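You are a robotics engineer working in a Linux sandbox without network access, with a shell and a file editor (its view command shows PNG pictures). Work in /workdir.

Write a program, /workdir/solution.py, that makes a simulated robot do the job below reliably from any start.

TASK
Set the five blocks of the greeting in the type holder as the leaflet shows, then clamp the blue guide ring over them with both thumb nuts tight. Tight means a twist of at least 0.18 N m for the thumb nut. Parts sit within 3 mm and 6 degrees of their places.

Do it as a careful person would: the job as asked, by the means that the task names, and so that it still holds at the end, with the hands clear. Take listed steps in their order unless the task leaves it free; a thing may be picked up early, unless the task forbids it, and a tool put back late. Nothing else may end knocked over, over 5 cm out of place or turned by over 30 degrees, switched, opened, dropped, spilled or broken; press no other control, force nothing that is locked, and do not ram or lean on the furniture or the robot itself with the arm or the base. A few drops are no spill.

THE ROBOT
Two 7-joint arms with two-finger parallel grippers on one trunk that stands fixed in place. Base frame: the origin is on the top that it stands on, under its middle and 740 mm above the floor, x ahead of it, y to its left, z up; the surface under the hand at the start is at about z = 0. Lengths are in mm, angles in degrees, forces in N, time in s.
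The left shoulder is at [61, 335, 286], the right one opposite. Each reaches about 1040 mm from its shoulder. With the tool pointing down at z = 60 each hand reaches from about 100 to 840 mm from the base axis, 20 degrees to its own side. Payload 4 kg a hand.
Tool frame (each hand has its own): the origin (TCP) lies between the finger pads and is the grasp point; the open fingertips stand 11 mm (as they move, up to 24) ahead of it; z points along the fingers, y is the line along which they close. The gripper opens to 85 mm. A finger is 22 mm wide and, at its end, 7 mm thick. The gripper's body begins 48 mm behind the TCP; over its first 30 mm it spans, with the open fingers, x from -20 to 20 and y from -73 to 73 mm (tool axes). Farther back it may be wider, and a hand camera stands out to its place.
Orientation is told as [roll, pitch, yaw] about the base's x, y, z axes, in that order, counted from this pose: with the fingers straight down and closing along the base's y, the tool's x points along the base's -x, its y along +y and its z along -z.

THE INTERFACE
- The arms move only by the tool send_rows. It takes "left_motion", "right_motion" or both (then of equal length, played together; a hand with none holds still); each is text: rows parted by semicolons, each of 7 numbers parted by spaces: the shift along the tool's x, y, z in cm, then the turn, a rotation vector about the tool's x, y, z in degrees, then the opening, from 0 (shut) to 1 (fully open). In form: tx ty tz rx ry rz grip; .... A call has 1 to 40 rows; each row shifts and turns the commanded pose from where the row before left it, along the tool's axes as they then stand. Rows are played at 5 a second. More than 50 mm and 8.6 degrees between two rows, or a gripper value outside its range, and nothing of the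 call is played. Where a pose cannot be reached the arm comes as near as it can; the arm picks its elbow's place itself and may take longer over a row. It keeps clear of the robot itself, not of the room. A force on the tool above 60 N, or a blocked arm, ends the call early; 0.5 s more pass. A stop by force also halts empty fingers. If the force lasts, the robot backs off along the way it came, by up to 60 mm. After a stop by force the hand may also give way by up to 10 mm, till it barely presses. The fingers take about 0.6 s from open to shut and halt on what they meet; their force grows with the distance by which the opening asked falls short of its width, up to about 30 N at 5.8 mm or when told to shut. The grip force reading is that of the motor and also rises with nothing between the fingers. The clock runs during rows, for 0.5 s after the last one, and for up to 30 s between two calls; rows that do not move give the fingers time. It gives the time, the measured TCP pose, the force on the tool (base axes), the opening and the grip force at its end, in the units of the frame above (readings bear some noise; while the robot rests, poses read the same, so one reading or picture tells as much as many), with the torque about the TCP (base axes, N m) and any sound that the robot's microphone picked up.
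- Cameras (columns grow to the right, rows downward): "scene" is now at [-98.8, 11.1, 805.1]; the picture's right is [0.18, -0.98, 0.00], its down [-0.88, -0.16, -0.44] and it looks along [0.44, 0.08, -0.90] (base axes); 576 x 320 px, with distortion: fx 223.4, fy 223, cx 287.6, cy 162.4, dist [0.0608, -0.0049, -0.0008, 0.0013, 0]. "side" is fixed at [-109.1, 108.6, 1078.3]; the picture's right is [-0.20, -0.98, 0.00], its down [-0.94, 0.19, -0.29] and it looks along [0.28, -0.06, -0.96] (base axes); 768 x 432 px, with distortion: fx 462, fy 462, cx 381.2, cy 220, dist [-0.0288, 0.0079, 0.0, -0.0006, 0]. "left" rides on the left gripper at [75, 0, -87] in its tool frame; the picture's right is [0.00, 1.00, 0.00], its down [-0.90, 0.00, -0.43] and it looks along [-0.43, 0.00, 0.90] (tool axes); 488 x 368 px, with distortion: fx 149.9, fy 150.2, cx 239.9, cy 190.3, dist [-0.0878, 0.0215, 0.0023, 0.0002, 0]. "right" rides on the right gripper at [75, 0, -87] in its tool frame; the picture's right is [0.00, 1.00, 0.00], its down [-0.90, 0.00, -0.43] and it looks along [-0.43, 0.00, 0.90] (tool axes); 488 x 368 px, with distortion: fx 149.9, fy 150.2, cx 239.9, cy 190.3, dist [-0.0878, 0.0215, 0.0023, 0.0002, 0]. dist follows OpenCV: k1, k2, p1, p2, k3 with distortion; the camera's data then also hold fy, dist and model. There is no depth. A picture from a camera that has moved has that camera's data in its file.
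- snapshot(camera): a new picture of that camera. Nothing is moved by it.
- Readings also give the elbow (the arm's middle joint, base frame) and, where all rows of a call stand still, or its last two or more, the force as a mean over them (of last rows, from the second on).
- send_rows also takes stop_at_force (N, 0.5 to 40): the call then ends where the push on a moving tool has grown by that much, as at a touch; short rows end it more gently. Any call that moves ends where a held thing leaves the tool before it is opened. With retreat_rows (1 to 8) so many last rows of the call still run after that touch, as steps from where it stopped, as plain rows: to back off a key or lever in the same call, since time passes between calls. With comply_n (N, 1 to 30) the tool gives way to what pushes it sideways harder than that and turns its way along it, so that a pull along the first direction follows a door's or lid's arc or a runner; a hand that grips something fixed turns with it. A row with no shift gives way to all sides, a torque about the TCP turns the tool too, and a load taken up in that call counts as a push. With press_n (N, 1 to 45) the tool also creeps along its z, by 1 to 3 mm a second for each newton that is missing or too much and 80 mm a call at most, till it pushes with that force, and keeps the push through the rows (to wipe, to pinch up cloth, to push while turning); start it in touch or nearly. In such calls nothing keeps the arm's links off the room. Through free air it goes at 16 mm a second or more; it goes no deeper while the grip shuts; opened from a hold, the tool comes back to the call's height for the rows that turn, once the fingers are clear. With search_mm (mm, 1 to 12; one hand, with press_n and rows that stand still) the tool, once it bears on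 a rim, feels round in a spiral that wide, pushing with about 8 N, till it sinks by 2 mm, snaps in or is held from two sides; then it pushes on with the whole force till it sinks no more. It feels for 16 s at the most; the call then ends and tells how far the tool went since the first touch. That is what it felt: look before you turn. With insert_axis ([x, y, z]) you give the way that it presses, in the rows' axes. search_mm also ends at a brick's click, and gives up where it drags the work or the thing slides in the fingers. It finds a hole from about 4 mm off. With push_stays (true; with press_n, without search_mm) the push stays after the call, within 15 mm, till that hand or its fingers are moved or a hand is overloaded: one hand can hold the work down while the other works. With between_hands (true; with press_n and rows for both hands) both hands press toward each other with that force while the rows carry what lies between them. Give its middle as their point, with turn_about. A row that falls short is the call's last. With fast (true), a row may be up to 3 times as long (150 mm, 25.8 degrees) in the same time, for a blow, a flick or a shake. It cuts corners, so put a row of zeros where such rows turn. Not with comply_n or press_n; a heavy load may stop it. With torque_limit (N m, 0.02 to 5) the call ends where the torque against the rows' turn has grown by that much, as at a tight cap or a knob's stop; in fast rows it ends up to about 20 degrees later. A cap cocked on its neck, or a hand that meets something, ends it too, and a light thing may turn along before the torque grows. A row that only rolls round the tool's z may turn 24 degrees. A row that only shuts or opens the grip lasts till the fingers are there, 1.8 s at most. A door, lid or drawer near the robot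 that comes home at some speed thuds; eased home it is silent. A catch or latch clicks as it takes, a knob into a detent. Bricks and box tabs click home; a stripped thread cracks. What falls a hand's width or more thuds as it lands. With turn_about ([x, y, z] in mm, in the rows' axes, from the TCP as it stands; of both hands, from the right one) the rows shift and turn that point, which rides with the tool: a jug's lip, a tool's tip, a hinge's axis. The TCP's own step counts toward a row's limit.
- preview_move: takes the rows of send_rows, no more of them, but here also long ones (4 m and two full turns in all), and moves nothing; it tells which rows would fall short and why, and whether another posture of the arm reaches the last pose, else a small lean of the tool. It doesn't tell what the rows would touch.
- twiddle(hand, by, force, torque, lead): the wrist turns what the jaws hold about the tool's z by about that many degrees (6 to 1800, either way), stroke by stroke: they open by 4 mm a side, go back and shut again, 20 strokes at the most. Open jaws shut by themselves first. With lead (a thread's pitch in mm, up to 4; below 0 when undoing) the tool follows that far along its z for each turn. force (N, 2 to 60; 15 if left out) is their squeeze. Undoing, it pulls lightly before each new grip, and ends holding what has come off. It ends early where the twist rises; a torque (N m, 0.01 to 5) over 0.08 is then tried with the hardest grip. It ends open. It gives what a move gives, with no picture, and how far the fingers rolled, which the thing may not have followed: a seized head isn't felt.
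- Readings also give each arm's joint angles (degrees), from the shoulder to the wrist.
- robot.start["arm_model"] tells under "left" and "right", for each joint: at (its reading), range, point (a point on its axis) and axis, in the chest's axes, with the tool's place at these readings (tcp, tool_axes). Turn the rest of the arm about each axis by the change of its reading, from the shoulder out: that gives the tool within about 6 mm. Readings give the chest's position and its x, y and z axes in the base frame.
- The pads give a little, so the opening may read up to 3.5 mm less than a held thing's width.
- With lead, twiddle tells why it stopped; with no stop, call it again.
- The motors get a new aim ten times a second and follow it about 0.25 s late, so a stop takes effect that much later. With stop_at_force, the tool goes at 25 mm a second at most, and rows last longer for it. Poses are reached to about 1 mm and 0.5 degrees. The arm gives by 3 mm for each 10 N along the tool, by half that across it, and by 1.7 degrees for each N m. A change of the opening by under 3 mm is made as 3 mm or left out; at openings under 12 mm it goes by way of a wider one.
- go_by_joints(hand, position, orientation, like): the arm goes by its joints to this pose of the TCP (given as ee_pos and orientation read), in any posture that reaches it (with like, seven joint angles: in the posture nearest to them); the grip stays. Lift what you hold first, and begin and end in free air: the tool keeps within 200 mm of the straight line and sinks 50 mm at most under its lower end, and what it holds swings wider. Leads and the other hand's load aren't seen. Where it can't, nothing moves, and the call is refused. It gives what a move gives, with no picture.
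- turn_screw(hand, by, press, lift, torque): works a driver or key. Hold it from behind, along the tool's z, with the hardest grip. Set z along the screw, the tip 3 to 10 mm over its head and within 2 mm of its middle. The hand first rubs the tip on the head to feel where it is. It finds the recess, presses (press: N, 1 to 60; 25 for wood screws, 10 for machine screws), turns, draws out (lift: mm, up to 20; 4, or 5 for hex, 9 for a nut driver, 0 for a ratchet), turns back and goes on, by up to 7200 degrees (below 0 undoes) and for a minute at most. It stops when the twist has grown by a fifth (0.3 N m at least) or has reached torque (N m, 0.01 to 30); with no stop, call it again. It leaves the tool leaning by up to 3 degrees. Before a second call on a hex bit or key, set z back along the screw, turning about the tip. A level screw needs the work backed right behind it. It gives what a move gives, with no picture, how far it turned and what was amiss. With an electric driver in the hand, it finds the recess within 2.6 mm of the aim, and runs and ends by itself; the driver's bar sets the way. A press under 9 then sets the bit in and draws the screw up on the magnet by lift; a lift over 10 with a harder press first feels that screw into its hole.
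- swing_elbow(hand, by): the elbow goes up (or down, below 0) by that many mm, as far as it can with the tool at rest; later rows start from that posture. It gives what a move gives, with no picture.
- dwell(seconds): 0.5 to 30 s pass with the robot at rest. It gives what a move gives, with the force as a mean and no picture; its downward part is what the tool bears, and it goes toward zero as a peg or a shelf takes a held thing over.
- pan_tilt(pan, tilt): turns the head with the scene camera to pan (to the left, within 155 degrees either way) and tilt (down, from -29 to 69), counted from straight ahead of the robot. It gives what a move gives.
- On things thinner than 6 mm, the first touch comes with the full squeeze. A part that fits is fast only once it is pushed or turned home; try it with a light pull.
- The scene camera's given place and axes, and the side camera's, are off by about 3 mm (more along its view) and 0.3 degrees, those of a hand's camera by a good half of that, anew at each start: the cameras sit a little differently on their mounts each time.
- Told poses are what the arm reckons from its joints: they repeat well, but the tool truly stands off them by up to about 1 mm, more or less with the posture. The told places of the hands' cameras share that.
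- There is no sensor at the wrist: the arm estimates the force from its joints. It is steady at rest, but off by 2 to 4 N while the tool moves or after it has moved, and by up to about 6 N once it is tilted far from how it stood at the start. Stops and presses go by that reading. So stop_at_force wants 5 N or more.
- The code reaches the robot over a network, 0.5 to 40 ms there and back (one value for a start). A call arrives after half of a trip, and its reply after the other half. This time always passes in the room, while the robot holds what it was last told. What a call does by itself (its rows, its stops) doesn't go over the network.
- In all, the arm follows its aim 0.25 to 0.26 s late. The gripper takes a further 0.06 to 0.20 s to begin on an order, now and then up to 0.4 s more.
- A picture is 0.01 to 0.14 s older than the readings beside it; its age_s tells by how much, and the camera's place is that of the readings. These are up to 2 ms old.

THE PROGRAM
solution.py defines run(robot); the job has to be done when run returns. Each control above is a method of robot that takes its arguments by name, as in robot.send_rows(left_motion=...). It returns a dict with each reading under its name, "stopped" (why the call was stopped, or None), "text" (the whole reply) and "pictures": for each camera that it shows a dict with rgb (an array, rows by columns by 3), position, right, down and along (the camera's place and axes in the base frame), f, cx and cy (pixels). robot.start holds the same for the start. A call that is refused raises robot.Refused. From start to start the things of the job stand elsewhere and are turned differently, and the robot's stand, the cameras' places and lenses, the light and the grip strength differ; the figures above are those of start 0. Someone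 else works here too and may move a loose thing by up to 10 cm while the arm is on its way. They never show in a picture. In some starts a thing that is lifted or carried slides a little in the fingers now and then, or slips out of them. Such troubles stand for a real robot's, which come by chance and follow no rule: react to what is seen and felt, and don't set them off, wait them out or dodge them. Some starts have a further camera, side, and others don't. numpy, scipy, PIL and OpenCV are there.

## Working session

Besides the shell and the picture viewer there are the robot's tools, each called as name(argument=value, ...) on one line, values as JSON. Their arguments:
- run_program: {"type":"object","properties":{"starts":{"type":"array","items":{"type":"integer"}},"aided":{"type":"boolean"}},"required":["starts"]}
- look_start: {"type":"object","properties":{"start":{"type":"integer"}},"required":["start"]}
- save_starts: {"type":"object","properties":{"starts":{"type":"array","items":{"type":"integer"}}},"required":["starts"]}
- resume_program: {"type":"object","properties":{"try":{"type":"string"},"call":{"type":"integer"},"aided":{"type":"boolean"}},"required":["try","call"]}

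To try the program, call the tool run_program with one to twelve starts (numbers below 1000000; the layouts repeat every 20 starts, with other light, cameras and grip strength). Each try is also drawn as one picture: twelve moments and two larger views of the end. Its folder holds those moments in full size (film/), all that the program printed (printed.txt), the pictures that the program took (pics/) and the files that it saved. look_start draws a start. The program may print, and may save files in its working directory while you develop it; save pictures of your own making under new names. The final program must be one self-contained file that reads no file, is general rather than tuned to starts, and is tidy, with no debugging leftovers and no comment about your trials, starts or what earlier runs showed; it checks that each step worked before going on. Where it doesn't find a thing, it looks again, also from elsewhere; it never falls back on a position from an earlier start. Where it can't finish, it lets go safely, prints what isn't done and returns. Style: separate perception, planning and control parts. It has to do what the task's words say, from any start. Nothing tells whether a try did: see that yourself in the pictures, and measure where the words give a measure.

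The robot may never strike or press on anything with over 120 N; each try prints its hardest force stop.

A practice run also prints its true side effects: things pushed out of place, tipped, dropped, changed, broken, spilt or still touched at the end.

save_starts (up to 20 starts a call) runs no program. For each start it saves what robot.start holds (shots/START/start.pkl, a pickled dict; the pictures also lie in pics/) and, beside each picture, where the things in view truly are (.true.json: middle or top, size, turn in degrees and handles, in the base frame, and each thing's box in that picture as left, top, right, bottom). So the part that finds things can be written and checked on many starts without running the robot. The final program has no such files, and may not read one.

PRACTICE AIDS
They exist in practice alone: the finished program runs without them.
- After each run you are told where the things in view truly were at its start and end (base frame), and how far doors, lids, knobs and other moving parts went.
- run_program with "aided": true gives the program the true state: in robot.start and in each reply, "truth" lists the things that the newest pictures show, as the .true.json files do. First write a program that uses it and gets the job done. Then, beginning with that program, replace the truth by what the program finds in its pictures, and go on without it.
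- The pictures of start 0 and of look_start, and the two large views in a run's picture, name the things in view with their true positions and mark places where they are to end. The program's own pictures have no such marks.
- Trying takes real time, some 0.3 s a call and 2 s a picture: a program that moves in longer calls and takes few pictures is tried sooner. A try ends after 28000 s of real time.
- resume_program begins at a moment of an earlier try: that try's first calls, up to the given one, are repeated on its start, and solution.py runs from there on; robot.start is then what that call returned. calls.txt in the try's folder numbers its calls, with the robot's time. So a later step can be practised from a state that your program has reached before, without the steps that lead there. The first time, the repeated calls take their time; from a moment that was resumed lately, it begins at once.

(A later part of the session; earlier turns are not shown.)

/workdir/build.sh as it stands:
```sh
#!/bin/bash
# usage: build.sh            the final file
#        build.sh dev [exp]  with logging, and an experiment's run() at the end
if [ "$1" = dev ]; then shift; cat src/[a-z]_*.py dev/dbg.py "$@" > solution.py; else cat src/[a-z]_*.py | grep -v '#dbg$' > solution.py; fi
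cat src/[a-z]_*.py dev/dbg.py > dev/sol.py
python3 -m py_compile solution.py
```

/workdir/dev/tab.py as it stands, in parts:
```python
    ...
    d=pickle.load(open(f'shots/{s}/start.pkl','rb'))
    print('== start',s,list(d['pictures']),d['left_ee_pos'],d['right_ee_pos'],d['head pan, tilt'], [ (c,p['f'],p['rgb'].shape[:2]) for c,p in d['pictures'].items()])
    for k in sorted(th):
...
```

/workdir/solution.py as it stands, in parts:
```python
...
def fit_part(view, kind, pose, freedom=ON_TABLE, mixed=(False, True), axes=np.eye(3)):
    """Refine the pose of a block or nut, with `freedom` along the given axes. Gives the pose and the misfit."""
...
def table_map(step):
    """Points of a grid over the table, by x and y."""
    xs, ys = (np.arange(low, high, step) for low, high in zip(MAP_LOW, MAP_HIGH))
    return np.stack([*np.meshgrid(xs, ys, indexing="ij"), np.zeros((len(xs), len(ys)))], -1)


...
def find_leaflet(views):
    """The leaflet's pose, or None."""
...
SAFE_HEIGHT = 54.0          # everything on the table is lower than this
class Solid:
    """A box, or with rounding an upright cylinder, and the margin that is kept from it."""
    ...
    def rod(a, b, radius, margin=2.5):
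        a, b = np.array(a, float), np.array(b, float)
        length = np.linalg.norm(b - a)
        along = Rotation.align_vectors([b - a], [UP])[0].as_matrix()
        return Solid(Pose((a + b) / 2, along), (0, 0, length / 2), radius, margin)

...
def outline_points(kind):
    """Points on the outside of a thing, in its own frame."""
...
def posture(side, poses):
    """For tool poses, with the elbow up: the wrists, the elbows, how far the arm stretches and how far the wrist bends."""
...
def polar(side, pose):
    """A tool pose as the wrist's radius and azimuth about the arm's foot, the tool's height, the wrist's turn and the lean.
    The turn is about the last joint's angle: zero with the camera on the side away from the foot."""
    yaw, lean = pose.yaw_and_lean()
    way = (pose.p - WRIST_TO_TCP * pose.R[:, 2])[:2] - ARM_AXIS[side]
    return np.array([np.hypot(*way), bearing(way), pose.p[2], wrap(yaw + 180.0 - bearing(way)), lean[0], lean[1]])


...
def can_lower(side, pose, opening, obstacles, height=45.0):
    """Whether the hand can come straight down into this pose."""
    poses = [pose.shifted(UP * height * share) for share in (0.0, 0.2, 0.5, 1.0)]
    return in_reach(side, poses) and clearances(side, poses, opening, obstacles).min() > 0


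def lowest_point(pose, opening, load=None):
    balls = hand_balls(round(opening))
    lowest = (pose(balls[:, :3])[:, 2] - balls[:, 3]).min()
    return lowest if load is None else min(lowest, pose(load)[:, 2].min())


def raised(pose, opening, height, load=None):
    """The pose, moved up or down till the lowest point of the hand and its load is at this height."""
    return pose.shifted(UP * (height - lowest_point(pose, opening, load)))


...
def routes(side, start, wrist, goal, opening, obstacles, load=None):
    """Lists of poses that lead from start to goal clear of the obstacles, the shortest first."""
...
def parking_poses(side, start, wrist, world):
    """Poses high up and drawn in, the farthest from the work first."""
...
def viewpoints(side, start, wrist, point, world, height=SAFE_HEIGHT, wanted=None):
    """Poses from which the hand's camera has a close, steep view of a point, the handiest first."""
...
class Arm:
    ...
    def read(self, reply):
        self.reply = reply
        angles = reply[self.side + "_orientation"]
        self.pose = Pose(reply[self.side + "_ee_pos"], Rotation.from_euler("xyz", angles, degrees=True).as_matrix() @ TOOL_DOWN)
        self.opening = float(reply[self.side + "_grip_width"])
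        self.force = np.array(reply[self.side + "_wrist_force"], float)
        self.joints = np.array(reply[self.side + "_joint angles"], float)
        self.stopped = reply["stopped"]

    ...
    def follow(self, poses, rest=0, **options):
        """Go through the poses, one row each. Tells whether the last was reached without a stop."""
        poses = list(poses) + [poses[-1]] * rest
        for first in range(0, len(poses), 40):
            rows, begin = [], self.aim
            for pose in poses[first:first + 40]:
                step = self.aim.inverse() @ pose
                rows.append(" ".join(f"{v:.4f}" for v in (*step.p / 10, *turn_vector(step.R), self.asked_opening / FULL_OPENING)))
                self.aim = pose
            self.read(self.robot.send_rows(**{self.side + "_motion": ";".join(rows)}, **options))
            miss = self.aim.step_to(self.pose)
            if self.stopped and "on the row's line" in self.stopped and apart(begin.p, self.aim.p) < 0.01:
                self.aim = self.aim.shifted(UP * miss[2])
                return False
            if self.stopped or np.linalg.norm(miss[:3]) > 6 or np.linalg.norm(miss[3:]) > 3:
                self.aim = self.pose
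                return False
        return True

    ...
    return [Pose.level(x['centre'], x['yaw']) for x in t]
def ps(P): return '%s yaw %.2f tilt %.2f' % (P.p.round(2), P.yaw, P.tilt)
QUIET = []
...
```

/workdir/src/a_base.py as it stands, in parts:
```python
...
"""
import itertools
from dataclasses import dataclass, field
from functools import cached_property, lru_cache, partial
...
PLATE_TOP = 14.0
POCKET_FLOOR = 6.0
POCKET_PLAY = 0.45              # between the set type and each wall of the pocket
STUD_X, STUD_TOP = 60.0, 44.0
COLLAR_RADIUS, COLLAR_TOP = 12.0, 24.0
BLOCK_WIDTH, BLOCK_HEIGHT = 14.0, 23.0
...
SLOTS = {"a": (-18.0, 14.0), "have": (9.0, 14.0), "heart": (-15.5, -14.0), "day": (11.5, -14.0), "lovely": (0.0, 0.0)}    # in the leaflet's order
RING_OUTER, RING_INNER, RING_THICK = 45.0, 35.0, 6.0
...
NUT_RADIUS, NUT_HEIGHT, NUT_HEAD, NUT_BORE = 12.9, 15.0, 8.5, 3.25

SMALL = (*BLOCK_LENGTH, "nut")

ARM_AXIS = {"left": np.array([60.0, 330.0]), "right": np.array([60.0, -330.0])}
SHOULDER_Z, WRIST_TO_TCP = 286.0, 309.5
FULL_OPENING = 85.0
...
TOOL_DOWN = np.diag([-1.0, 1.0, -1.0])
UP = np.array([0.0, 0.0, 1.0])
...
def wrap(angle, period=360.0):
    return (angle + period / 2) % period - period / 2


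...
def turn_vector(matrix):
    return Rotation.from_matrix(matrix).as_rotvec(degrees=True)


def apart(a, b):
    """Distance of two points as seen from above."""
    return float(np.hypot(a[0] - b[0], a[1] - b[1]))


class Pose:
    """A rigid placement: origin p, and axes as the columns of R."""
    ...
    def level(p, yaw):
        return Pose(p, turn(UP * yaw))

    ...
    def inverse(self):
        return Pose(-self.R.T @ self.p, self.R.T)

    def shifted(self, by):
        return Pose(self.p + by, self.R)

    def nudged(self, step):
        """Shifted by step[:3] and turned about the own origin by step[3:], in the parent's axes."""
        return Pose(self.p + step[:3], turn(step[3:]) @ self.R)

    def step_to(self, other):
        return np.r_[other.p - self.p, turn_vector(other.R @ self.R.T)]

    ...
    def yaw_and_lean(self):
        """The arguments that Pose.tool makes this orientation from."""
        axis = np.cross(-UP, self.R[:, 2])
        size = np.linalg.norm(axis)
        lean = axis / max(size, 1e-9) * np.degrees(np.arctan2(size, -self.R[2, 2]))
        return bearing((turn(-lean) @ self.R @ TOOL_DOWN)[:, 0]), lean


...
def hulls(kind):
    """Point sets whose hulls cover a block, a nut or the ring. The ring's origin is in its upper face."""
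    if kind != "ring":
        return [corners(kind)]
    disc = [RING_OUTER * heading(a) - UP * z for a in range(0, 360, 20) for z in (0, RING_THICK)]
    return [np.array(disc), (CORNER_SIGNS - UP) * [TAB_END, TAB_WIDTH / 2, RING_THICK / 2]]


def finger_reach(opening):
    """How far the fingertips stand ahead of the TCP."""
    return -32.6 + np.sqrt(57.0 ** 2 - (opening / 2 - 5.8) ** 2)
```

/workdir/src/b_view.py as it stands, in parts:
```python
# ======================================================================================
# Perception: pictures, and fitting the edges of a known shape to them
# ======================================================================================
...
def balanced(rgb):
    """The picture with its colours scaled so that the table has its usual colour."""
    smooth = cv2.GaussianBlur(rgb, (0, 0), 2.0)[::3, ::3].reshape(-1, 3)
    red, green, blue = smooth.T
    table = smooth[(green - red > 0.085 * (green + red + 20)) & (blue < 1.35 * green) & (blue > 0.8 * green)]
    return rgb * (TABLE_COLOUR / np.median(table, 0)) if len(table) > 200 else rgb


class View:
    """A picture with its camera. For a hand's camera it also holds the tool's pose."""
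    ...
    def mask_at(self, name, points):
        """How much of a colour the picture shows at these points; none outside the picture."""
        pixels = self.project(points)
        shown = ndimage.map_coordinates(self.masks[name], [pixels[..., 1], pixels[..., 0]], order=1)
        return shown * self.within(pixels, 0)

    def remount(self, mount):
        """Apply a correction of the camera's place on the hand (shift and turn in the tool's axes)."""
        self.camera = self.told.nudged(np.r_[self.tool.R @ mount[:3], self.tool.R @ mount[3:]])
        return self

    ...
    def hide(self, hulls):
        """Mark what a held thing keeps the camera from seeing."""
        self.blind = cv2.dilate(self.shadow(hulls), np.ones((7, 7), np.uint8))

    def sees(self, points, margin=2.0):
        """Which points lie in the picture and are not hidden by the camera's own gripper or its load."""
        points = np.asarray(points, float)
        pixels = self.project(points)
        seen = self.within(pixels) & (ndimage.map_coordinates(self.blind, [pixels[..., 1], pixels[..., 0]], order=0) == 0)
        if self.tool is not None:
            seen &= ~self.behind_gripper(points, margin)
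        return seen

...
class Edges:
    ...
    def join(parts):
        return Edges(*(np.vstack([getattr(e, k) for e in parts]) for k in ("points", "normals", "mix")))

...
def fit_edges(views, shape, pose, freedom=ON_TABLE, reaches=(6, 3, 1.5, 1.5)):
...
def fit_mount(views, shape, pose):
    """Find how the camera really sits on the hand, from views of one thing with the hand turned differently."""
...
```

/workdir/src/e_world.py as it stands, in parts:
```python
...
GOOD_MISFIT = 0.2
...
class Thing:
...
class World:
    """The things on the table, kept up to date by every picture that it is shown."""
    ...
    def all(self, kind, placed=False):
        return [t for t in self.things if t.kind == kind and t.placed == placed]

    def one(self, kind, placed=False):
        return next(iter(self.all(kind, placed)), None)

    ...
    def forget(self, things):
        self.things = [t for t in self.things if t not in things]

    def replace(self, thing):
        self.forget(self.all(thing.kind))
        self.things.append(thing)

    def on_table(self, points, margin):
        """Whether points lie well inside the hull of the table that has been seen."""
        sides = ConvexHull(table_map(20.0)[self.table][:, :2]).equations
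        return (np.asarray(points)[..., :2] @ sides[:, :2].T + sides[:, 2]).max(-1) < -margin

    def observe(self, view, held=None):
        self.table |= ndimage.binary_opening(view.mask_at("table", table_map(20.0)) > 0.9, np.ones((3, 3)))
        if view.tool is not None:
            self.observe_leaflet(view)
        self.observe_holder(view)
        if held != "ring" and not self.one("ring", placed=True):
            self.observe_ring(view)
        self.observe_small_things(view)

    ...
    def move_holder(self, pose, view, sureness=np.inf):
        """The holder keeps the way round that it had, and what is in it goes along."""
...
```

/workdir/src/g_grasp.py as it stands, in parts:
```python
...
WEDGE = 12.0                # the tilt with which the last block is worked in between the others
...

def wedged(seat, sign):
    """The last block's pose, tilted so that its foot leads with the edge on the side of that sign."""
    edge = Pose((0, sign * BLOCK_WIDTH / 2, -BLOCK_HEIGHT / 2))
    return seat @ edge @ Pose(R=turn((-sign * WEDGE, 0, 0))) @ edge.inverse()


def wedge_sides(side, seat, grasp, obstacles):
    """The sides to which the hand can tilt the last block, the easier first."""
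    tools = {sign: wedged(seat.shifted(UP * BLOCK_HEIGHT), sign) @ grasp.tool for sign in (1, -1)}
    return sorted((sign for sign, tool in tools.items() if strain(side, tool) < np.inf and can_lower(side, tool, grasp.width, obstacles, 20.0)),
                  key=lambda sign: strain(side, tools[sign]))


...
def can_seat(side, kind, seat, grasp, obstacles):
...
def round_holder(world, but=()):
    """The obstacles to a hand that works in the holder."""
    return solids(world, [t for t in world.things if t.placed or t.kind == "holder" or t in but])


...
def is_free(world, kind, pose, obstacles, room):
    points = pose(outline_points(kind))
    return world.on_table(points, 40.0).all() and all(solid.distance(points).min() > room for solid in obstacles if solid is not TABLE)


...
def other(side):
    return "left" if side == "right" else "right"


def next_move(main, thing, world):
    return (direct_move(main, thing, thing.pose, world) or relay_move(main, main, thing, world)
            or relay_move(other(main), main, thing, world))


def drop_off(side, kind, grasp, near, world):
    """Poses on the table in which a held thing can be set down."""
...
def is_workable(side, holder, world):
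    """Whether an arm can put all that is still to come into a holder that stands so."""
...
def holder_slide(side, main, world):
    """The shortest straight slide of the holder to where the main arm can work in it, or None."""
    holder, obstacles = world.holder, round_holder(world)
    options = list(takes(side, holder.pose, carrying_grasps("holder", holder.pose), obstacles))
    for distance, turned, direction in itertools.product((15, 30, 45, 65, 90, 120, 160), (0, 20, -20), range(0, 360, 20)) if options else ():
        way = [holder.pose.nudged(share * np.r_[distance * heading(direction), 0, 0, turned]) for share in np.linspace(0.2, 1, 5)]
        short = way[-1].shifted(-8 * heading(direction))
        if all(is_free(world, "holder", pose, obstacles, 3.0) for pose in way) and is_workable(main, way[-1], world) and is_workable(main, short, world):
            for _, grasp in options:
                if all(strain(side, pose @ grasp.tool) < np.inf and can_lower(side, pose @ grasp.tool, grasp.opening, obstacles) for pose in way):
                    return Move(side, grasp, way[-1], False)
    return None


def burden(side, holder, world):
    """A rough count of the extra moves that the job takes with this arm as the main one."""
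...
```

```bash
cd /workdir; cat > src/m_arm.py <<'E'
# ======================================================================================
# Control: one arm
# ======================================================================================

TOUCH_FORCE = 5.0
MAX_ROWS = 40


class Setback(Exception):
    """A step has not worked; it can be begun again."""


class GiveUp(Exception):
    """The job cannot be finished."""


@dataclass
class Load:
    kind: str
    grasp: Grasp
    hold: Pose              # the thing in the tool's frame


class Arm:
    """Moves one hand, and keeps track of the pose that it is told (aim) and the one that it has (pose)."""

    def __init__(self, robot, side):
        self.robot, self.side = robot, side
        self.read(robot.start)
        self.aim = self.pose
        self.asked_opening = FULL_OPENING
        self.camera_to_tool = View(robot.start["pictures"][side]).told.inverse() @ self.pose
        self.mount = None
        self.load = None
        self.parked = False

    def read(self, reply):
        def reading(name):
            return np.array(reply[f"{self.side}_{name}"], float)

        self.pose = Pose(reading("ee_pos"), Rotation.from_euler("xyz", reading("orientation"), degrees=True).as_matrix() @ TOOL_DOWN)
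        self.opening = float(reading("grip_width"))
        self.elbow, self.last_joint = reading("elbow"), reading("joint angles")[6]
        self.stopped = reply["stopped"] or ""
        self.reply = reply  #dbg

    @property
    def wrist(self):
        """The wrist's turn, counted on from the real angle of the last joint."""
        joint = self.last_joint * (1 if self.side == "right" else -1)
        return joint + wrap(polar(self.side, self.aim)[3] - joint)

    @property
    def load_points(self):
        return self.load.hold(outline_points(self.load.kind)) if self.load else None

    def solids(self):
        wrist = self.pose((0, 0, -WRIST_TO_TCP))
        return [Solid.rod((*ARM_AXIS[self.side], SHOULDER_Z), self.elbow, 60), Solid.rod(self.elbow, wrist, 55),
                Solid.rod(wrist, self.pose((0, 0, 25)), 85)]

    def snapshot(self):
        view = View(self.robot.snapshot(camera=self.side)["pictures"][self.side], opening=self.opening)
        view.tool = view.told @ self.camera_to_tool
        return view if self.mount is None else view.remount(self.mount)

    def motion(self, poses):
        steps = (a.inverse() @ b for a, b in zip([self.aim, *poses], poses))
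        rows = (" ".join(f"{v:.4f}" for v in (*step.p / 10, *turn_vector(step.R), self.asked_opening / FULL_OPENING)) for step in steps)
        return {self.side + "_motion": ";".join(rows)}

    def can_follow(self, poses):
        stride = -(-len(poses) // MAX_ROWS)
        try:
            text = self.robot.preview_move(**self.motion(poses[::-stride][::-1]))["text"]
        except self.robot.Refused:
            return False
        if "fall short" in text: note("preview", text[:300])  #dbg
        return "fall short" not in text

    def follow(self, poses, **options):
        """Go through the poses, one row each. Tells whether the last was reached without a touch."""
        self.parked = False
        for first in range(0, len(poses), MAX_ROWS):
            part, begin = poses[first:first + MAX_ROWS], self.aim
            self.read(self.robot.send_rows(**self.motion(part), **options))
            self.aim = part[-1]
            if self.stopped:
                self.take_stop(begin)
                return False
            miss = self.aim.step_to(self.pose)
            if np.linalg.norm(miss[:3]) > 12 or np.linalg.norm(miss[3:]) > 5:
                self.aim = self.pose
                raise Setback("the arm fell short")
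        return True

    def take_stop(self, begin):
        """Find the aim after a stop. Anything but a touch that was asked for is a setback."""
        way = self.aim.p - begin.p
        if "row's line" in self.stopped and np.linalg.norm(way) > 0.01:
            self.aim = self.aim.shifted(way * (way @ (self.pose.p - self.aim.p)) / (way @ way))
            return
        self.aim = self.pose
        raise Setback(self.stopped)

    def steps(self, start, goal, step, angle=6.0):
        way = start.step_to(goal)
        count = max(1, int(np.ceil(max(np.linalg.norm(way[:3]) / step, np.linalg.norm(way[3:]) / angle))))
        return [start.nudged(way * (i + 1) / count) for i in range(count)]

    def through(self, *goals, step=12.0, angle=6.0):
        """Straight from goal to goal."""
        poses = [pose for a, b in zip([self.aim, *goals], goals) for pose in self.steps(a, b, step, angle)]
        self.follow(poses + poses[-1:])

    def rise(self, by, step=12.0):
        self.through(self.aim.shifted(UP * by), step=step)

    def lower(self, by, slow=8.0, force=TOUCH_FORCE):
        """Straight down, the last part slowly, till something is felt. Tells whether it was.
        The force reading is coarse, so only a stop that comes again at the same height counts."""
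        goal, last = self.aim.shifted(-UP * by), np.inf
        while self.aim.p[2] > goal.p[2] + 0.3:
            brake = goal.shifted(UP * min(slow, self.aim.p[2] - goal.p[2]))
            poses = self.steps(self.aim, brake, 5.0) + self.steps(brake, goal, 1.5)
            if self.follow(poses, stop_at_force=force):
                return False
            if last - self.pose.p[2] < 0.8:
                return True
            last = self.pose.p[2]
        return True

    def settle(self, goal, tolerance=0.4, tries=3):
        """Come down onto a pose from just above it, and again till the reading agrees with it."""
        self.through(goal.shifted(UP * 4), goal)
        for _ in range(tries - 1):
            miss = self.pose.step_to(goal)
            if np.hypot(*miss[:2]) < tolerance and abs(miss[5]) < 0.7 * tolerance:
                break
            aim = self.aim.nudged(0.7 * miss)
            self.through(aim.shifted(UP * 4), aim)
        note("settle", self.pose.step_to(goal).round(2))  #dbg

    def grip(self, opening):
        self.asked_opening = float(np.clip(opening, 0, FULL_OPENING))
        self.follow([self.aim] * 2)

    def travel(self, goal, obstacles):
        """Go to a pose on a way that is clear of the obstacles. Tells whether there was one."""
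        for _ in range(2):
            self.trust_reading()
            ways = routes(self.side, self.aim, self.wrist, goal, self.opening, obstacles, self.load_points)
            poses = next(filter(self.can_follow, itertools.islice(ways, 5)), None)
            if poses is None:
                note("no way to", ps(goal))  #dbg
                return False
            self.follow(poses + poses[-1:])
            if np.linalg.norm(self.pose.p - goal.p) < 2.5:
                break
        self.raise_elbow()
        return True

    def trust_reading(self):
        """In free air the hand is where it is told to be; what stops have left uncertain ends here."""
        miss = self.aim.step_to(self.pose)
        if np.linalg.norm(miss[:3]) > 1.6 or np.linalg.norm(miss[3:]) > 0.8:
            self.aim = self.pose

    def raise_elbow(self):
        upright = posture(self.side, [self.pose])[1][0]
        if np.linalg.norm(upright - self.elbow) > 110 and upright[2] - self.elbow[2] > 12:
            self.read(self.robot.swing_elbow(hand=self.side, by=float(upright[2] - self.elbow[2])))
            note("elbow", upright.round(), self.elbow)  #dbg
            self.trust_reading()


E
cat > src/n_cell.py <<'E'
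# ======================================================================================
# Control: both arms and the cameras
# ======================================================================================

IN_HAND = {"ring": np.array([3.0, 3.0, 3.0, 3.0, 3.0, 3.0]), "nut": np.array([3.0, 1.0, 0.02, 0.01, 0.01, 0.01])}
BLOCK_IN_HAND = np.array([3.0, 1.0, 0.02, 0.01, 0.01, 1.0])


class Cell:
    """Lets one arm work while the other is out of the way, and keeps the picture of the world fresh."""

    def __init__(self, robot):
        self.robot = robot
        self.arms = {side: Arm(robot, side) for side in ARM_AXIS}
        self.fixed_cameras = [name for name in robot.start["pictures"] if name not in ARM_AXIS]
        self.head = robot.start["head pan, tilt"]
        self.world = None
        self.last_side = None

    def fixed_views(self):
        return [View(self.robot.snapshot(camera=name)["pictures"][name]) for name in self.fixed_cameras]

    def head_views(self):
        """Pictures of the scene camera with the head turned to both sides."""
        for pan in (self.head[0] + 30, self.head[0] - 30):
            self.robot.pan_tilt(pan=float(pan), tilt=60.0)
            yield View(self.robot.snapshot(camera="scene")["pictures"]["scene"])
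        self.robot.pan_tilt(pan=float(self.head[0]), tilt=float(min(self.head[1], 68.9)))

    def find_room(self):
        views = [View(picture) for picture in self.robot.start["pictures"].values()]
        leaflet = find_leaflet(views) or find_leaflet(views + list(self.head_views()))
        if leaflet is None:
            raise GiveUp("the leaflet is not to be seen")
        self.world = World(leaflet)
        for view in views:
            self.world.observe_table(view)

    def obstacles(self, arm):
        return solids(self.world) + self.arms[other(arm.side)].solids()

    def travel(self, arm, goals):
        """Go to the first of the poses that there is a way to."""
        return any(arm.travel(goal, self.obstacles(arm)) for goal in itertools.islice(goals, 6))

    def park(self, arm):
        if not arm.parked:
            arm.parked = self.travel(arm, parking_poses(arm.side, arm.aim, arm.wrist, self.world))

    def use(self, side):
        self.park(self.arms[other(side)])
        self.last_side = side
        return self.arms[side]

    def look(self, arm):
        view = arm.snapshot()
        log_view(view)  #dbg
        if arm.load:
            view.hide([(view.tool @ arm.load.hold)(points) for points in hulls(arm.load.kind)])
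        self.world.observe(view, arm.load and arm.load.kind)
        return view

    def overview(self, wide=False):
        for arm in self.arms.values():
            self.park(arm)
        for view in self.fixed_views() + (list(self.head_views()) if wide else []):
            self.world.observe(view)

    def inspect(self, point, side=None, wrist=None):
        """Take a close picture of a point, with the hand that is at work if that one gets there. Gives the view, or None."""
        nearest = min(ARM_AXIS, key=lambda s: abs(apart(point, ARM_AXIS[s]) - 450))
        first = self.last_side or nearest
        for name in [side] if side else (first, other(first)):
            arm = self.arms[name]
            poses = list(itertools.islice(viewpoints(name, arm.aim, arm.wrist, point, self.world, wanted=wrist), 40))
            if poses and self.travel(self.use(name), poses[::7]):
                return self.look(arm)
        return None

    def sweep(self):
        """Close pictures of all the table in front of the leaflet."""
        for depth, sign in ((90, 1), (260, -1), (430, 1)):
            for along in np.linspace(-380, 380, 5) * sign:
                point = self.world.leaflet((along, -depth, 0))
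                if self.world.on_table(point, 0.0):
                    self.inspect(point)
                    yield

    def follow_hints(self, found, visits):
        """Look closely at the things that have only been seen from afar, the likeliest first."""
        while not found():
            hints = [t for t in self.world.things if t.view is None and t.kind != "rest" and not t.placed and t.visits < visits]
            if not hints:
                return
            here = self.arms[self.last_side].pose.p if self.last_side else self.world.leaflet.p
            hint = min(hints, key=lambda t: (t.kind != "holder", t.visits, apart(t.pose.p, here) / 500 - min(t.sureness, 1.2)))
            hint.visits += 1
            note("hint", hint.kind, hint.pose.p.round(), hint.visits, round(hint.sureness, 2))  #dbg
            self.inspect(hint.pose.p, wrist=(None, 100, -100, 0)[(hint.visits - 1) % 4])

    def search(self, found, what):
        """Look, from ever more places, till `found` is true."""
        self.follow_hints(found, 1)
        for visits, wide in ((2, False), (3, True)):
            if not found():
                self.overview(wide)
                self.follow_hints(found, visits)
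        for _ in self.sweep() if not found() else ():
            self.follow_hints(found, 1)
            if found():
                return
        if not found():
            raise GiveUp(f"{what} not found")

    def find(self, kind):
        """A loose thing of this kind that has been measured from close by."""
        def measured():
            return [thing for thing in self.world.all(kind) if thing.view is not None]

        self.search(measured, kind)
        return measured()[0]

    def calibrate(self, arm):
        """Learn how the camera sits on the hand from three views of the holder."""
        for _ in range(3):
            wrists = (100, 0, -100) if arm.wrist > 0 else (-100, 0, 100)
            views = [self.inspect(self.find("holder").pose.p, arm.side, wrist) for wrist in wrists]
            views = [view for view in views if view is not None]
            if len(views) > 1:
                mount, fit = fit_mount(views, holder_shape, self.world.holder.pose)
                note("mount", mount, ps(fit.pose), round(fit.share, 2), fit.count)  #dbg
                if fit.share > 0.65 and np.abs(mount[:3]).max() < 7:
                    arm.mount = mount
                    self.world.move_holder(fit.pose, views[-1])
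                    return
        raise GiveUp("the holder could not be measured")


E
cat > src/o_skills.py <<'E'
# ======================================================================================
# Control: taking things and setting them down
# ======================================================================================

def hover(arm, tool, opening):
    """The pose above this one at which the hand and its load pass over everything."""
    return raised(tool, opening, SAFE_HEIGHT, arm.load_points)


def lift_clear(arm):
    height = SAFE_HEIGHT - lowest_point(arm.aim, arm.opening, arm.load_points)
    if height > 0:
        arm.through(arm.aim.shifted(UP * min(height, 10.0)), step=4.0)
        arm.rise(max(height - 10.0, 0.0))


def measure_load(arm, view):
    """Where the held thing is in the hand according to a picture, or None if it is not to be made out."""
    kind, expected = arm.load.kind, view.tool @ arm.load.hold
    if kind == "ring":
        bare = View.uncovered(view)
        fit = fit_edges([bare], ring_shape, expected, IN_HAND[kind])
        pose, good = fit.pose, fit.share > 0.6 and fit.count > 50
    else:
        pose, misfit = fit_part(view, kind, expected, IN_HAND.get(kind, BLOCK_IN_HAND), (True, True), view.tool.R)
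        good = misfit < 1.5 * GOOD_MISFIT
    note("in hand", kind, arm.load.hold.step_to(view.tool.inverse() @ pose).round(2), round(fit.share if kind == "ring" else misfit, 3))  #dbg
    return view.tool.inverse() @ pose if good else None


def take(cell, arm, thing, grasp):
    """From above a thing, go down and grip it."""
    tool = thing.pose @ grasp.tool
    arm.through(hover(arm, tool, grasp.opening))
    if arm.lower(arm.aim.p[2] - tool.p[2], 0.0) and arm.pose.p[2] > tool.p[2] + 1.0:
        raise Setback(f"the fingers met something over the {thing.kind}")
    if abs(arm.pose.p[2] - tool.p[2]) > 0.7 and thing.kind == "lovely":
        arm.settle(tool, tries=1)
    arm.grip(0.0)
    note("grip", thing.kind, arm.opening, tool.step_to(arm.pose).round(1))  #dbg
    if not -2.5 < arm.opening - grasp.width < 1.2:
        arm.grip(grasp.opening)
        raise Setback(f"the grip on the {thing.kind} is not as wide as it should be")
    held = arm.pose @ grasp.tool.inverse()
    held = Pose.level((*held.p[:2], thing.pose.p[2]), held.yaw)
    arm.load = Load(thing.kind, grasp, arm.pose.inverse() @ held)
    if thing.kind != "holder":
        cell.world.forget([thing])
        arm.load.hold = measure_load(arm, arm.snapshot()) or arm.load.hold


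def release(arm):
    """Open the fingers and go up. Gives the pose in which the thing was let go."""
    pose = arm.pose @ arm.load.hold
    arm.grip(arm.load.grasp.release)
    arm.load = None
    lift_clear(arm)
    return pose


def check_grip(arm):
    if arm.opening < arm.load.grasp.width - 3.0:
        raise Setback(f"the {arm.load.kind} has left the fingers")


def set_down(cell, arm, targets):
    """Put the held thing on the table, in the first of these poses that can be reached and is seen to be free."""
    kind, grasp = arm.load.kind, arm.load.grasp
    for target in itertools.islice(targets, 8):
        tool = target @ arm.load.hold.inverse()
        if not cell.travel(arm, [hover(arm, tool, arm.opening)]):
            continue
        cell.look(arm)
        obstacles = solids(cell.world)
        if is_free(cell.world, kind, target, obstacles, 4.0) and can_lower(arm.side, tool, grasp.release, obstacles):
            check_grip(arm)
            arm.lower(arm.aim.p[2] - tool.p[2] + 3.0, 12.0)
            note("set down", kind, (arm.pose.p[2] - tool.p[2]).round(1))  #dbg
            pose = release(arm)
            cell.world.things.append(Thing(kind, Pose.level((*pose.p[:2], target.p[2]), pose.yaw)))
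            cell.look(arm)
            return
    raise Setback(f"no place to set the {kind} down")


def slide_holder(cell, arm, move):
    holder = cell.world.holder
    take(cell, arm, holder, move.grasp)
    arm.through(move.target @ move.grasp.tool, step=4.0, angle=1.5)
    lag = arm.aim.step_to(arm.pose)
    arm.through(arm.aim.nudged(lag * [1, 1, 0, 0, 0, 1]))
    cell.world.move_holder(release(arm), None, 0.0)
    cell.look(arm)


# ======================================================================================
# Control: putting things into their seats
# ======================================================================================

PUSH = 1.3                  # how far the hand is sent past a wall, to bring a block against it
PECKS = [(0, 0), (0.6, 0), (-0.6, 0), (0, 0.6), (0, -0.6), (0.9, 0.9), (-0.9, -0.9), (0.9, -0.9), (-0.9, 0.9)]


def bring_to_holder(cell, arm, seat):
    """Carry the load over its seat, and measure it and the holder in one picture. The seat is in the holder's frame."""
    world, load = cell.world, arm.load
    for _ in range(3):
        before = world.holder.pose
        tool = before @ seat @ load.hold.inverse()
        ahead = tool.R[:, 0] * [-1, -1, 0]
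        if not cell.travel(arm, (hover(arm, tool, arm.opening).shifted(ahead * by) for by in (35.0, 15.0, 0.0))):
            raise Setback("no way to the holder")
        view = cell.look(arm)
        check_grip(arm)
        if world.holder.view is not view:
            cell.inspect(world.holder.pose.p, arm.side)
        if world.holder.view is None:
            break
        if apart(before.p, world.holder.pose.p) < 8 and abs(wrap(before.yaw - world.holder.pose.yaw)) < 5:
            hold = measure_load(arm, view)
            if hold is None or load.kind != "ring" and np.linalg.norm(hold.p - load.hold.p) > 1.2:
                raise Setback(f"the {load.kind} has slid in the fingers")
            load.hold = hold
            if not can_seat(arm.side, load.kind, world.holder.pose @ seat, load.grasp, round_holder(world)):
                break
            return
    raise Setback("the holder is not where it can be filled")


class Slot:
    """Tool poses that put the held block at a shift from its slot, with its foot at a height."""

    def __init__(self, arm, holder):
        self.arm, self.hold = arm, arm.load.hold
        self.origin = holder @ Pose((*SLOTS[arm.load.kind], BLOCK_HEIGHT / 2))

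    def block(self, x, y, height):
        return self.origin @ Pose((x, y, height))

    def __call__(self, x, y, height):
        return self.block(x, y, height) @ self.hold.inverse()

    @property
    def height(self):
        return self.origin.inverse()((self.arm.pose @ self.hold).p)[2]

    def shift(self, x, y, z=0.0):
        return self.arm.aim.shifted(self.origin.R @ [x, y, z])

    def lower_to(self, height, slow=8.0):
        self.arm.lower(self.height - height, slow)
        note("height", round(self.height, 1), self.origin.inverse()((self.arm.pose @ self.hold).p).round(1))  #dbg
        return self.height


def seat_outer_block(arm, slot):
    """A block of the top or bottom row goes in with room to spare, and is then pushed into its corner."""
    first, outward = SLOTS[arm.load.kind][0] < 0, np.sign(SLOTS[arm.load.kind][1])
    x, y = 2.0 if first else 1.5, -2.0 * outward
    along, across = -(x + POCKET_PLAY + PUSH), outward * (POCKET_PLAY + PUSH) - y
    arm.through(slot(x, y, SAFE_HEIGHT))
    arm.settle(slot(x, y, POCKET_FLOOR + BLOCK_HEIGHT + 3), 0.8, 2)
    if not first:
        if slot.lower_to(PLATE_TOP + 2.5, 0.0) > PLATE_TOP + 5:
            raise Setback("a block caught on its neighbour")
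        arm.through(slot.shift(along, 0), step=1.0)
        along = 0.3
    if slot.lower_to(POCKET_FLOOR - 2.5, 6.0) > POCKET_FLOOR + 3.5:
        raise Setback("a block caught on the pocket's rim")
    arm.through(slot.shift(0, 0, 1.0), slot.shift(along, across, 1.0), step=1.0)
    note("pushed", slot.origin.inverse()((arm.pose @ slot.hold).p).round(1), arm.reply[arm.side + "_wrist_force"])  #dbg
    release(arm)


def seat_last_block(cell, arm, slot):
    """The middle row fills the gap: it is worked in edge first, let go when it is in the pocket, and pressed down."""
    tops, spare = POCKET_FLOOR + BLOCK_HEIGHT, 3.0
    sign = wedge_sides(arm.side, slot.block(0, 0, POCKET_FLOOR), arm.load.grasp, round_holder(cell.world))[0]

    def tilted(y, height):
        return wedged(slot.block(0, sign * y, height), sign) @ slot.hold.inverse()

    arm.through(slot(0, 0, SAFE_HEIGHT), tilted(POCKET_PLAY - spare, tops + 12), angle=4.0)
    arm.settle(tilted(POCKET_PLAY - spare, tops + 3), 0.6)
    start = arm.pose.p[2]
    felt = arm.lower(8.5)
    depth = start - arm.pose.p[2] - 3
    note("wedge", felt, round(depth, 1))  #dbg
    if depth < 0.5:
        raise Setback("the last block finds no gap")
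    offset = tilted(POCKET_PLAY - spare, tops - depth).step_to(arm.aim)
    height = tops - depth + (0.8 if felt else 3.0)
    arm.through(*(pose.nudged(offset) for pose in (tilted(POCKET_PLAY - spare, height), tilted(POCKET_PLAY + 1.0, height))), step=1.0)
    turning = [wedged(slot.block(0, sign * (POCKET_PLAY + 1.0), height), sign, share) @ slot.hold.inverse() for share in np.linspace(0.9, 0, 10)]
    arm.follow([pose.nudged(offset) for pose in turning])
    note("upright", slot.origin.inverse()((arm.pose @ slot.hold).p).round(1), arm.reply[arm.side + "_wrist_force"])  #dbg
    if slot.lower_to(tops - 7) > tops - 5:
        raise Setback("the last block caught on its neighbours")
    above = slot.shift(0, -sign * (POCKET_PLAY + 1.0), PLATE_TOP + 1.5 - slot.height)
    for x in (0.0, 0.6, -0.6, 1.2, -1.2, 0.3, -0.3, 1.8, -1.8):
        start = above.shifted(slot.origin.R[:, 0] * x)
        arm.through(start.shifted(UP * 4), start, step=3.0)
        if slot.lower_to(PLATE_TOP - 2.2) < PLATE_TOP - 1.3:
            break
    else:
        raise Setback("the last block caught on the pocket's rim")
    release(arm)


def press_block(arm, slot_pose):
    """Press on the middle of a block with shut fingers. Gives the height of its face."""
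    yaw = arm.aim.yaw_and_lean()[0]
    arm.grip(0.0)
    arm.through(Pose.tool((*slot_pose.p[:2], SAFE_HEIGHT - 12 + finger_reach(0.0)), yaw))
    arm.lower(SAFE_HEIGHT - 12 - POCKET_FLOOR - BLOCK_HEIGHT + 2.5, 15.0, 8.0)
    face = arm.pose.p[2] - finger_reach(0.0)
    note("pressed", round(face, 1))  #dbg
    lift_clear(arm)
    return face


def peck(arm, tool, above, depth, needed):
    """Come down over a seat at one small shift after another, till the load goes on by `needed`."""
    arm.through(hover(arm, tool, arm.opening))
    arm.settle(tool.shifted(UP * above), 0.35, 4)
    centre = arm.aim
    for count, (x, y) in enumerate(PECKS):
        if count:
            start = centre.shifted(tool.R @ [x, y, 0] * [1, 1, 0])
            arm.through(arm.aim.shifted(UP * (centre.p[2] + 3 - arm.aim.p[2])), start.shifted(UP * 3), start, step=4.0)
        arm.lower(depth, depth)
        note("peck", (x, y), tool.step_to(arm.pose).round(1))  #dbg
        if centre.p[2] - arm.pose.p[2] > needed:
            return True
    return False


def seat_ring(arm, target):
    tool = target @ arm.load.hold.inverse()
    above = STUD_TOP - COLLAR_TOP + 2.5
    if not peck(arm, tool, above, above + 2.0, 8.0):
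        raise Setback("the ring does not go onto the studs")
    for x, y in PECKS[1:]:
        if arm.pose.p[2] - tool.p[2] < 2.2:
            break
        start = tool.shifted(UP * 7 + tool.R @ [x, y, 0] * [1, 1, 0])
        arm.through(start, step=3.0)
        arm.lower(9.0)
        note("wiggle", (x, y), tool.step_to(arm.pose).round(1))  #dbg
    else:
        raise Setback("the ring does not go down over the blocks")
    release(arm)


def start_nut(arm, target):
    tool = target @ arm.load.hold.inverse()
    above = STUD_TOP - COLLAR_TOP - RING_THICK + 2.5
    if not peck(arm, tool, above, above, 7.0):
        raise Setback("the nut does not go onto its stud")


def tighten(arm, lowest):
    """Turn the nut between the fingers down till the twist rises. `lowest` is the height of the hand on a seated nut."""
    arm.load = None
    for _ in range(4):
        arm.read(arm.robot.twiddle(hand=arm.side, by=1800, lead=THREAD_PITCH, torque=TIGHT_TORQUE))
        arm.aim, arm.asked_opening = arm.pose, arm.opening
        note("twiddle", arm.stopped, round(arm.pose.p[2] - lowest, 1), arm.opening, arm.reply["t"])  #dbg
        if arm.stopped:
            break
    tight = "torque asked for" in arm.stopped and arm.pose.p[2] - lowest < 2.5
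    arm.grip(2 * NUT_RADIUS + 13)
    lift_clear(arm)
    return tight


E
cat > src/z_job.py <<'E'
# ======================================================================================
# The job
# ======================================================================================

ATTEMPTS = 12


class Job:
    def __init__(self, robot):
        self.cell = Cell(robot)
        self.main = None
        self.to_do = [*SLOTS, "ring", "nut", "nut"]

    @property
    def world(self):
        return self.cell.world

    def run(self):
        self.cell.find_room()
        self.persist(self.prepare)
        self.work()

    def work(self):
        while self.to_do:
            checkpoint(self)  #dbg
            self.persist(partial(self.deliver, self.to_do[0]))
            self.to_do.pop(0)

    def persist(self, step):
        """Repeat a step till it says that it is done, and clear up after each setback."""
        for _ in range(ATTEMPTS):
            try:
                self.recover()
                if step():
                    return
            except Setback as setback:
                print("Trying again:", setback)
        raise GiveUp("too many setbacks")

    def prepare(self):
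        """Find all the things, and choose the arm that fills the holder and the way round that the greeting stands."""
        def all_seen():
            return all(sum(t.view is not None for t in self.world.all(kind)) >= (2 if kind == "nut" else 1) for kind in ("holder", *self.to_do))

        self.cell.overview()
        self.cell.search(all_seen, "a part")
        holder = self.world.holder
        options = [(side, holder.pose @ Pose.level((0, 0, 0), yaw)) for side in ARM_AXIS for yaw in (0, 180)]
        self.main, holder.pose = min(options, key=lambda option: burden(*option, self.world))
        report(self.world)  #dbg
        return True

    def ready_holder(self):
        """See to it that the main arm can work in the holder, and that it measures well."""
        for _ in range(4):
            if is_workable(self.main, self.cell.find("holder").pose, self.world):
                break
            move = holder_slide(self.main, self.main, self.world) or holder_slide(other(self.main), self.main, self.world)
            if move is None:
                raise GiveUp("the holder stands where no hand can fill it")
            arm = self.cell.use(move.side)
            holder = self.approach(arm, self.world.holder, move.grasp)
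            if holder:
                slide_holder(self.cell, arm, move)
        if self.cell.arms[self.main].mount is None:
            self.cell.calibrate(self.cell.use(self.main))

    def approach(self, arm, thing, grasp):
        """Bring the open hand over a thing and look. Gives the thing if it still lies as planned."""
        planned = thing.pose
        arm.grip(grasp.opening)
        if not self.cell.travel(arm, [hover(arm, planned @ grasp.tool, grasp.opening)]):
            raise Setback(f"no way to the {thing.kind}")
        view = self.cell.look(arm)
        for found in self.world.all(thing.kind):
            if found.view is not view and found is thing:
                view = self.cell.inspect(thing.pose.p, arm.side)
        for found in self.world.all(thing.kind):
            turned = 0.0 if thing.kind == "nut" else wrap(found.pose.yaw - planned.yaw)
            if found.view is view and apart(found.pose.p, planned.p) < 8 and abs(turned) < 8:
                clear = can_lower(arm.side, found.pose @ grasp.tool, grasp.opening, solids(self.world, [found]))
                return found if clear else None
        if thing in self.world.things and thing.view is not view:
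            thing.view = None
        return None

    def deliver(self, kind):
        """One move of a thing toward its seat. Tells whether it is there."""
        self.ready_holder()
        self.cell.find(kind)
        things = [thing for thing in self.world.all(kind) if thing.view is not None]
        moves = [(thing, move) for thing in things for move in [next_move(self.main, thing, self.world)] if move]
        if not moves:
            raise GiveUp(f"no hand can take the {kind} where it lies")
        thing, move = max(moves, key=lambda option: option[1].final)
        note("move", kind, move.side, move.final, ps(thing.pose), ps(move.target))  #dbg
        seat = self.world.holder.pose.inverse() @ move.target
        arm = self.cell.use(move.side)
        thing = self.approach(arm, thing, move.grasp)
        if thing is None:
            return False
        take(self.cell, arm, thing, move.grasp)
        lift_clear(arm)
        check_grip(arm)
        if not move.final:
            set_down(self.cell, arm, itertools.chain([move.target], drop_off(arm.side, kind, move.grasp, move.target.p, self.world)))
            return False
        bring_to_holder(self.cell, arm, seat)
        self.seat(arm, kind, seat)
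        self.world.things.append(Thing(kind, self.world.holder.pose @ seat, placed=True))
        self.cell.look(arm)
        return True

    def seat(self, arm, kind, seat):
        target = self.world.holder.pose @ seat
        if kind == "nut":
            lowest = (target @ arm.load.hold.inverse()).p[2]
            start_nut(arm, target)
            if not tighten(arm, lowest):
                raise GiveUp("a nut does not come tight")
        elif kind == "ring":
            seat_ring(arm, target)
        elif kind == "lovely":
            seat_last_block(self.cell, arm, Slot(arm, self.world.holder.pose))
            if press_block(arm, target) > POCKET_FLOOR + BLOCK_HEIGHT + 2.0:
                raise GiveUp("the last block does not go down")
        else:
            seat_outer_block(arm, Slot(arm, self.world.holder.pose))

    def recover(self):
        """Bring the hands up clear and empty."""
        for arm in self.cell.arms.values():
            if arm.load and arm.load.kind == "holder":
                release(arm)
            if arm.load and arm.opening < arm.load.grasp.width - 3.0:
                self.world.things.append(Thing("unknown", Pose(arm.pose.p * [1, 1, 0]), sureness=2.0))
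                arm.load = None
            lift_clear(arm)
            if arm.load:
                set_down(self.cell, arm, drop_off(arm.side, arm.load.kind, arm.load.grasp, arm.pose.p, self.world))


def run(robot):
    job = Job(robot)
    try:
        job.run()
    except GiveUp as trouble:
        print(f"Not done: {', '.join(job.to_do)} ({trouble})")
        if job.world:
            job.recover()
    else:
        print("Done: the greeting is set, and the ring is clamped with both nuts tight.")
E
python3 - <<'E'
p='/workdir/src/a_base.py'; s=open(p).read()
s=s.replace('''
SMALL = (''','''THREAD_PITCH, TIGHT_TORQUE = 1.0, 0.3

SMALL = (''',1)
s=s.replace("import itertools\n","import copy\nimport itertools\n").replace("from dataclasses import dataclass, field","from dataclasses import dataclass")
open(p,'w').write(s)
p='/workdir/src/b_view.py'; s=open(p).read()
s=s.replace('''    def sees(self, points''','''    def uncovered(self):
        view = copy.copy(self)
        view.blind = np.zeros_like(self.blind)
        return view

    def sees(self, points''',1)
open(p,'w').write(s)
p='/workdir/src/e_world.py'; s=open(p).read()
s=s.replace('''    def observe(self, view, held=None):
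        self.table |= ndimage.binary_opening(view.mask_at("table", table_map(20.0)) > 0.9, np.ones((3, 3)))
''','''    def observe_table(self, view):
        self.table |= ndimage.binary_opening(view.mask_at("table", table_map(20.0)) > 0.9, np.ones((3, 3)))

    def observe(self, view, held=None):
        self.observe_table(view)
''',1)
open(p,'w').write(s)
p='/workdir/src/g_grasp.py'; s=open(p).read()
s=s.replace("def wedged(seat, sign):","def wedged(seat, sign, share=1.0):").replace("(-sign * WEDGE, 0, 0)","(-sign * share * WEDGE, 0, 0)")
open(p,'w').write(s)
p='/workdir/src/o_skills.py'; s=open(p).read()
s=s.replace('''        bare = View.uncovered(view)
        fit = fit_edges([bare],''','''        fit = fit_edges([view.uncovered()],''')
open(p,'w').write(s)
E
cat > dev/dbg.py <<'E'


import pickle, time
np.set_printoptions(suppress=True, linewidth=200, precision=2)
QUIET = []
LOG = {'n': 0, 'calls': 0, 'truth': None, 't0': time.time(), 'robot': None}
def note(*a):
    if not QUIET: print('   [%d]' % LOG['calls'], *a)
def show(a, tag=''):
    r = a.reply; e = a.aim.step_to(a.pose)
    print('%-8s' % tag, a.pose.p.round(1), 'err', e.round(1), 'F', r[a.side+'_wrist_force'], 'w', a.opening, 'q', r[a.side+'_joint angles'], (a.stopped or '')[:90], r['t'])
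def packed(v):
    d = dict(v.__dict__); d['rgb'] = d['rgb'].astype(np.float16); d.pop('masks', None)
    for k in ('told', 'camera', 'tool'):
        if d[k] is not None: d[k] = (d[k].p, d[k].R)
    return d
def keep(v, name):
    pickle.dump(packed(v), open(name+'.pkl', 'wb')); return v
def load(name):
    d = pickle.load(open(name, 'rb')); v = View.__new__(View); d['rgb'] = balanced(d['rgb'].astype(np.float32))
    for k in ('told', 'camera', 'tool'):
        if d[k] is not None: d[k] = Pose(*d[k])
    d.setdefault('blind', np.zeros(d['rgb'].shape[:2], np.uint8))
    v.__dict__.update(d); return v
def log_view(v):
    keep(v, 'v%03d' % LOG['calls']); note('view', v.tool.p.round() if v.tool else '')
def true(r, name):
    t = [t for t in r['truth'] if t['name'].startswith({'a': 'shortest', 'nut': 'thumb', 'ring': 'guide', 'holder': 'type h', 'rest': 'ring rest'}.get(name, name))]
    return [Pose.level(x['centre'], x['yaw']) for x in t]
def ps(P): return '%s yaw %.2f tilt %.2f' % (P.p.round(2), P.yaw, P.tilt)
def report(world):
    note('leaflet', ps(world.leaflet))
    for t in world.things: note('thing', t.kind, ps(t.pose), t.view is not None, round(t.sureness, 2))
def flat(o):
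    if isinstance(o, Pose): return ('Pose', o.p, o.R)
    if isinstance(o, View): return ('View',)
    if isinstance(o, (Thing, World, Arm, Load, Grasp, Cell, Job)): return ('obj', type(o).__name__, {k: flat(v) for k, v in o.__dict__.items() if k not in ('robot', 'reply')})
    if isinstance(o, list): return [flat(v) for v in o]
    if isinstance(o, dict): return {k: flat(v) for k, v in o.items()}
    return o
def unflat(o, robot):
    if isinstance(o, tuple) and o and isinstance(o[0], str):
        if o[0] == 'Pose': return Pose(*o[1:])
        if o[0] == 'View': return View.__new__(View)
        if o[0] == 'obj':
            x = globals()[o[1]].__new__(globals()[o[1]]); x.__dict__.update({k: unflat(v, robot) for k, v in o[2].items()})
            if o[1] in ('Arm', 'Cell'): x.robot = robot
            return x
    if isinstance(o, list): return [unflat(v, robot) for v in o]
    if isinstance(o, dict): return {k: unflat(v, robot) for k, v in o.items()}
    return o
def checkpoint(job):
    pickle.dump(flat(job), open('cp%03d.pkl' % LOG['calls'], 'wb')); print('== checkpoint', LOG['calls'], job.to_do[:1], 'real %.0f' % (time.time()-LOG['t0']))
class Counted:
    def __init__(self, robot): self.robot = robot; self.start = robot.start; self.Refused = robot.Refused
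    def __getattr__(self, name):
        f = getattr(self.robot, name)
        def call(**k):
            LOG['calls'] += 1
            r = f(**k)
            if r.get('stopped') and "row's line" not in r['stopped']: note('STOP', r['stopped'][:200])
            for key in r:
                if 'sound' in key or 'hear' in key or 'micro' in key: note('SOUND', key, r[key])
            return r
        return call
plain_run = run
def run(robot):
    plain_run(Counted(robot))
E
./build.sh dev; python3 -m pyflakes solution.py 2>/dev/null | head; mkdir -p backup; cp -r src backup/src_$(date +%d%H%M)
```

```text
(no output)
```

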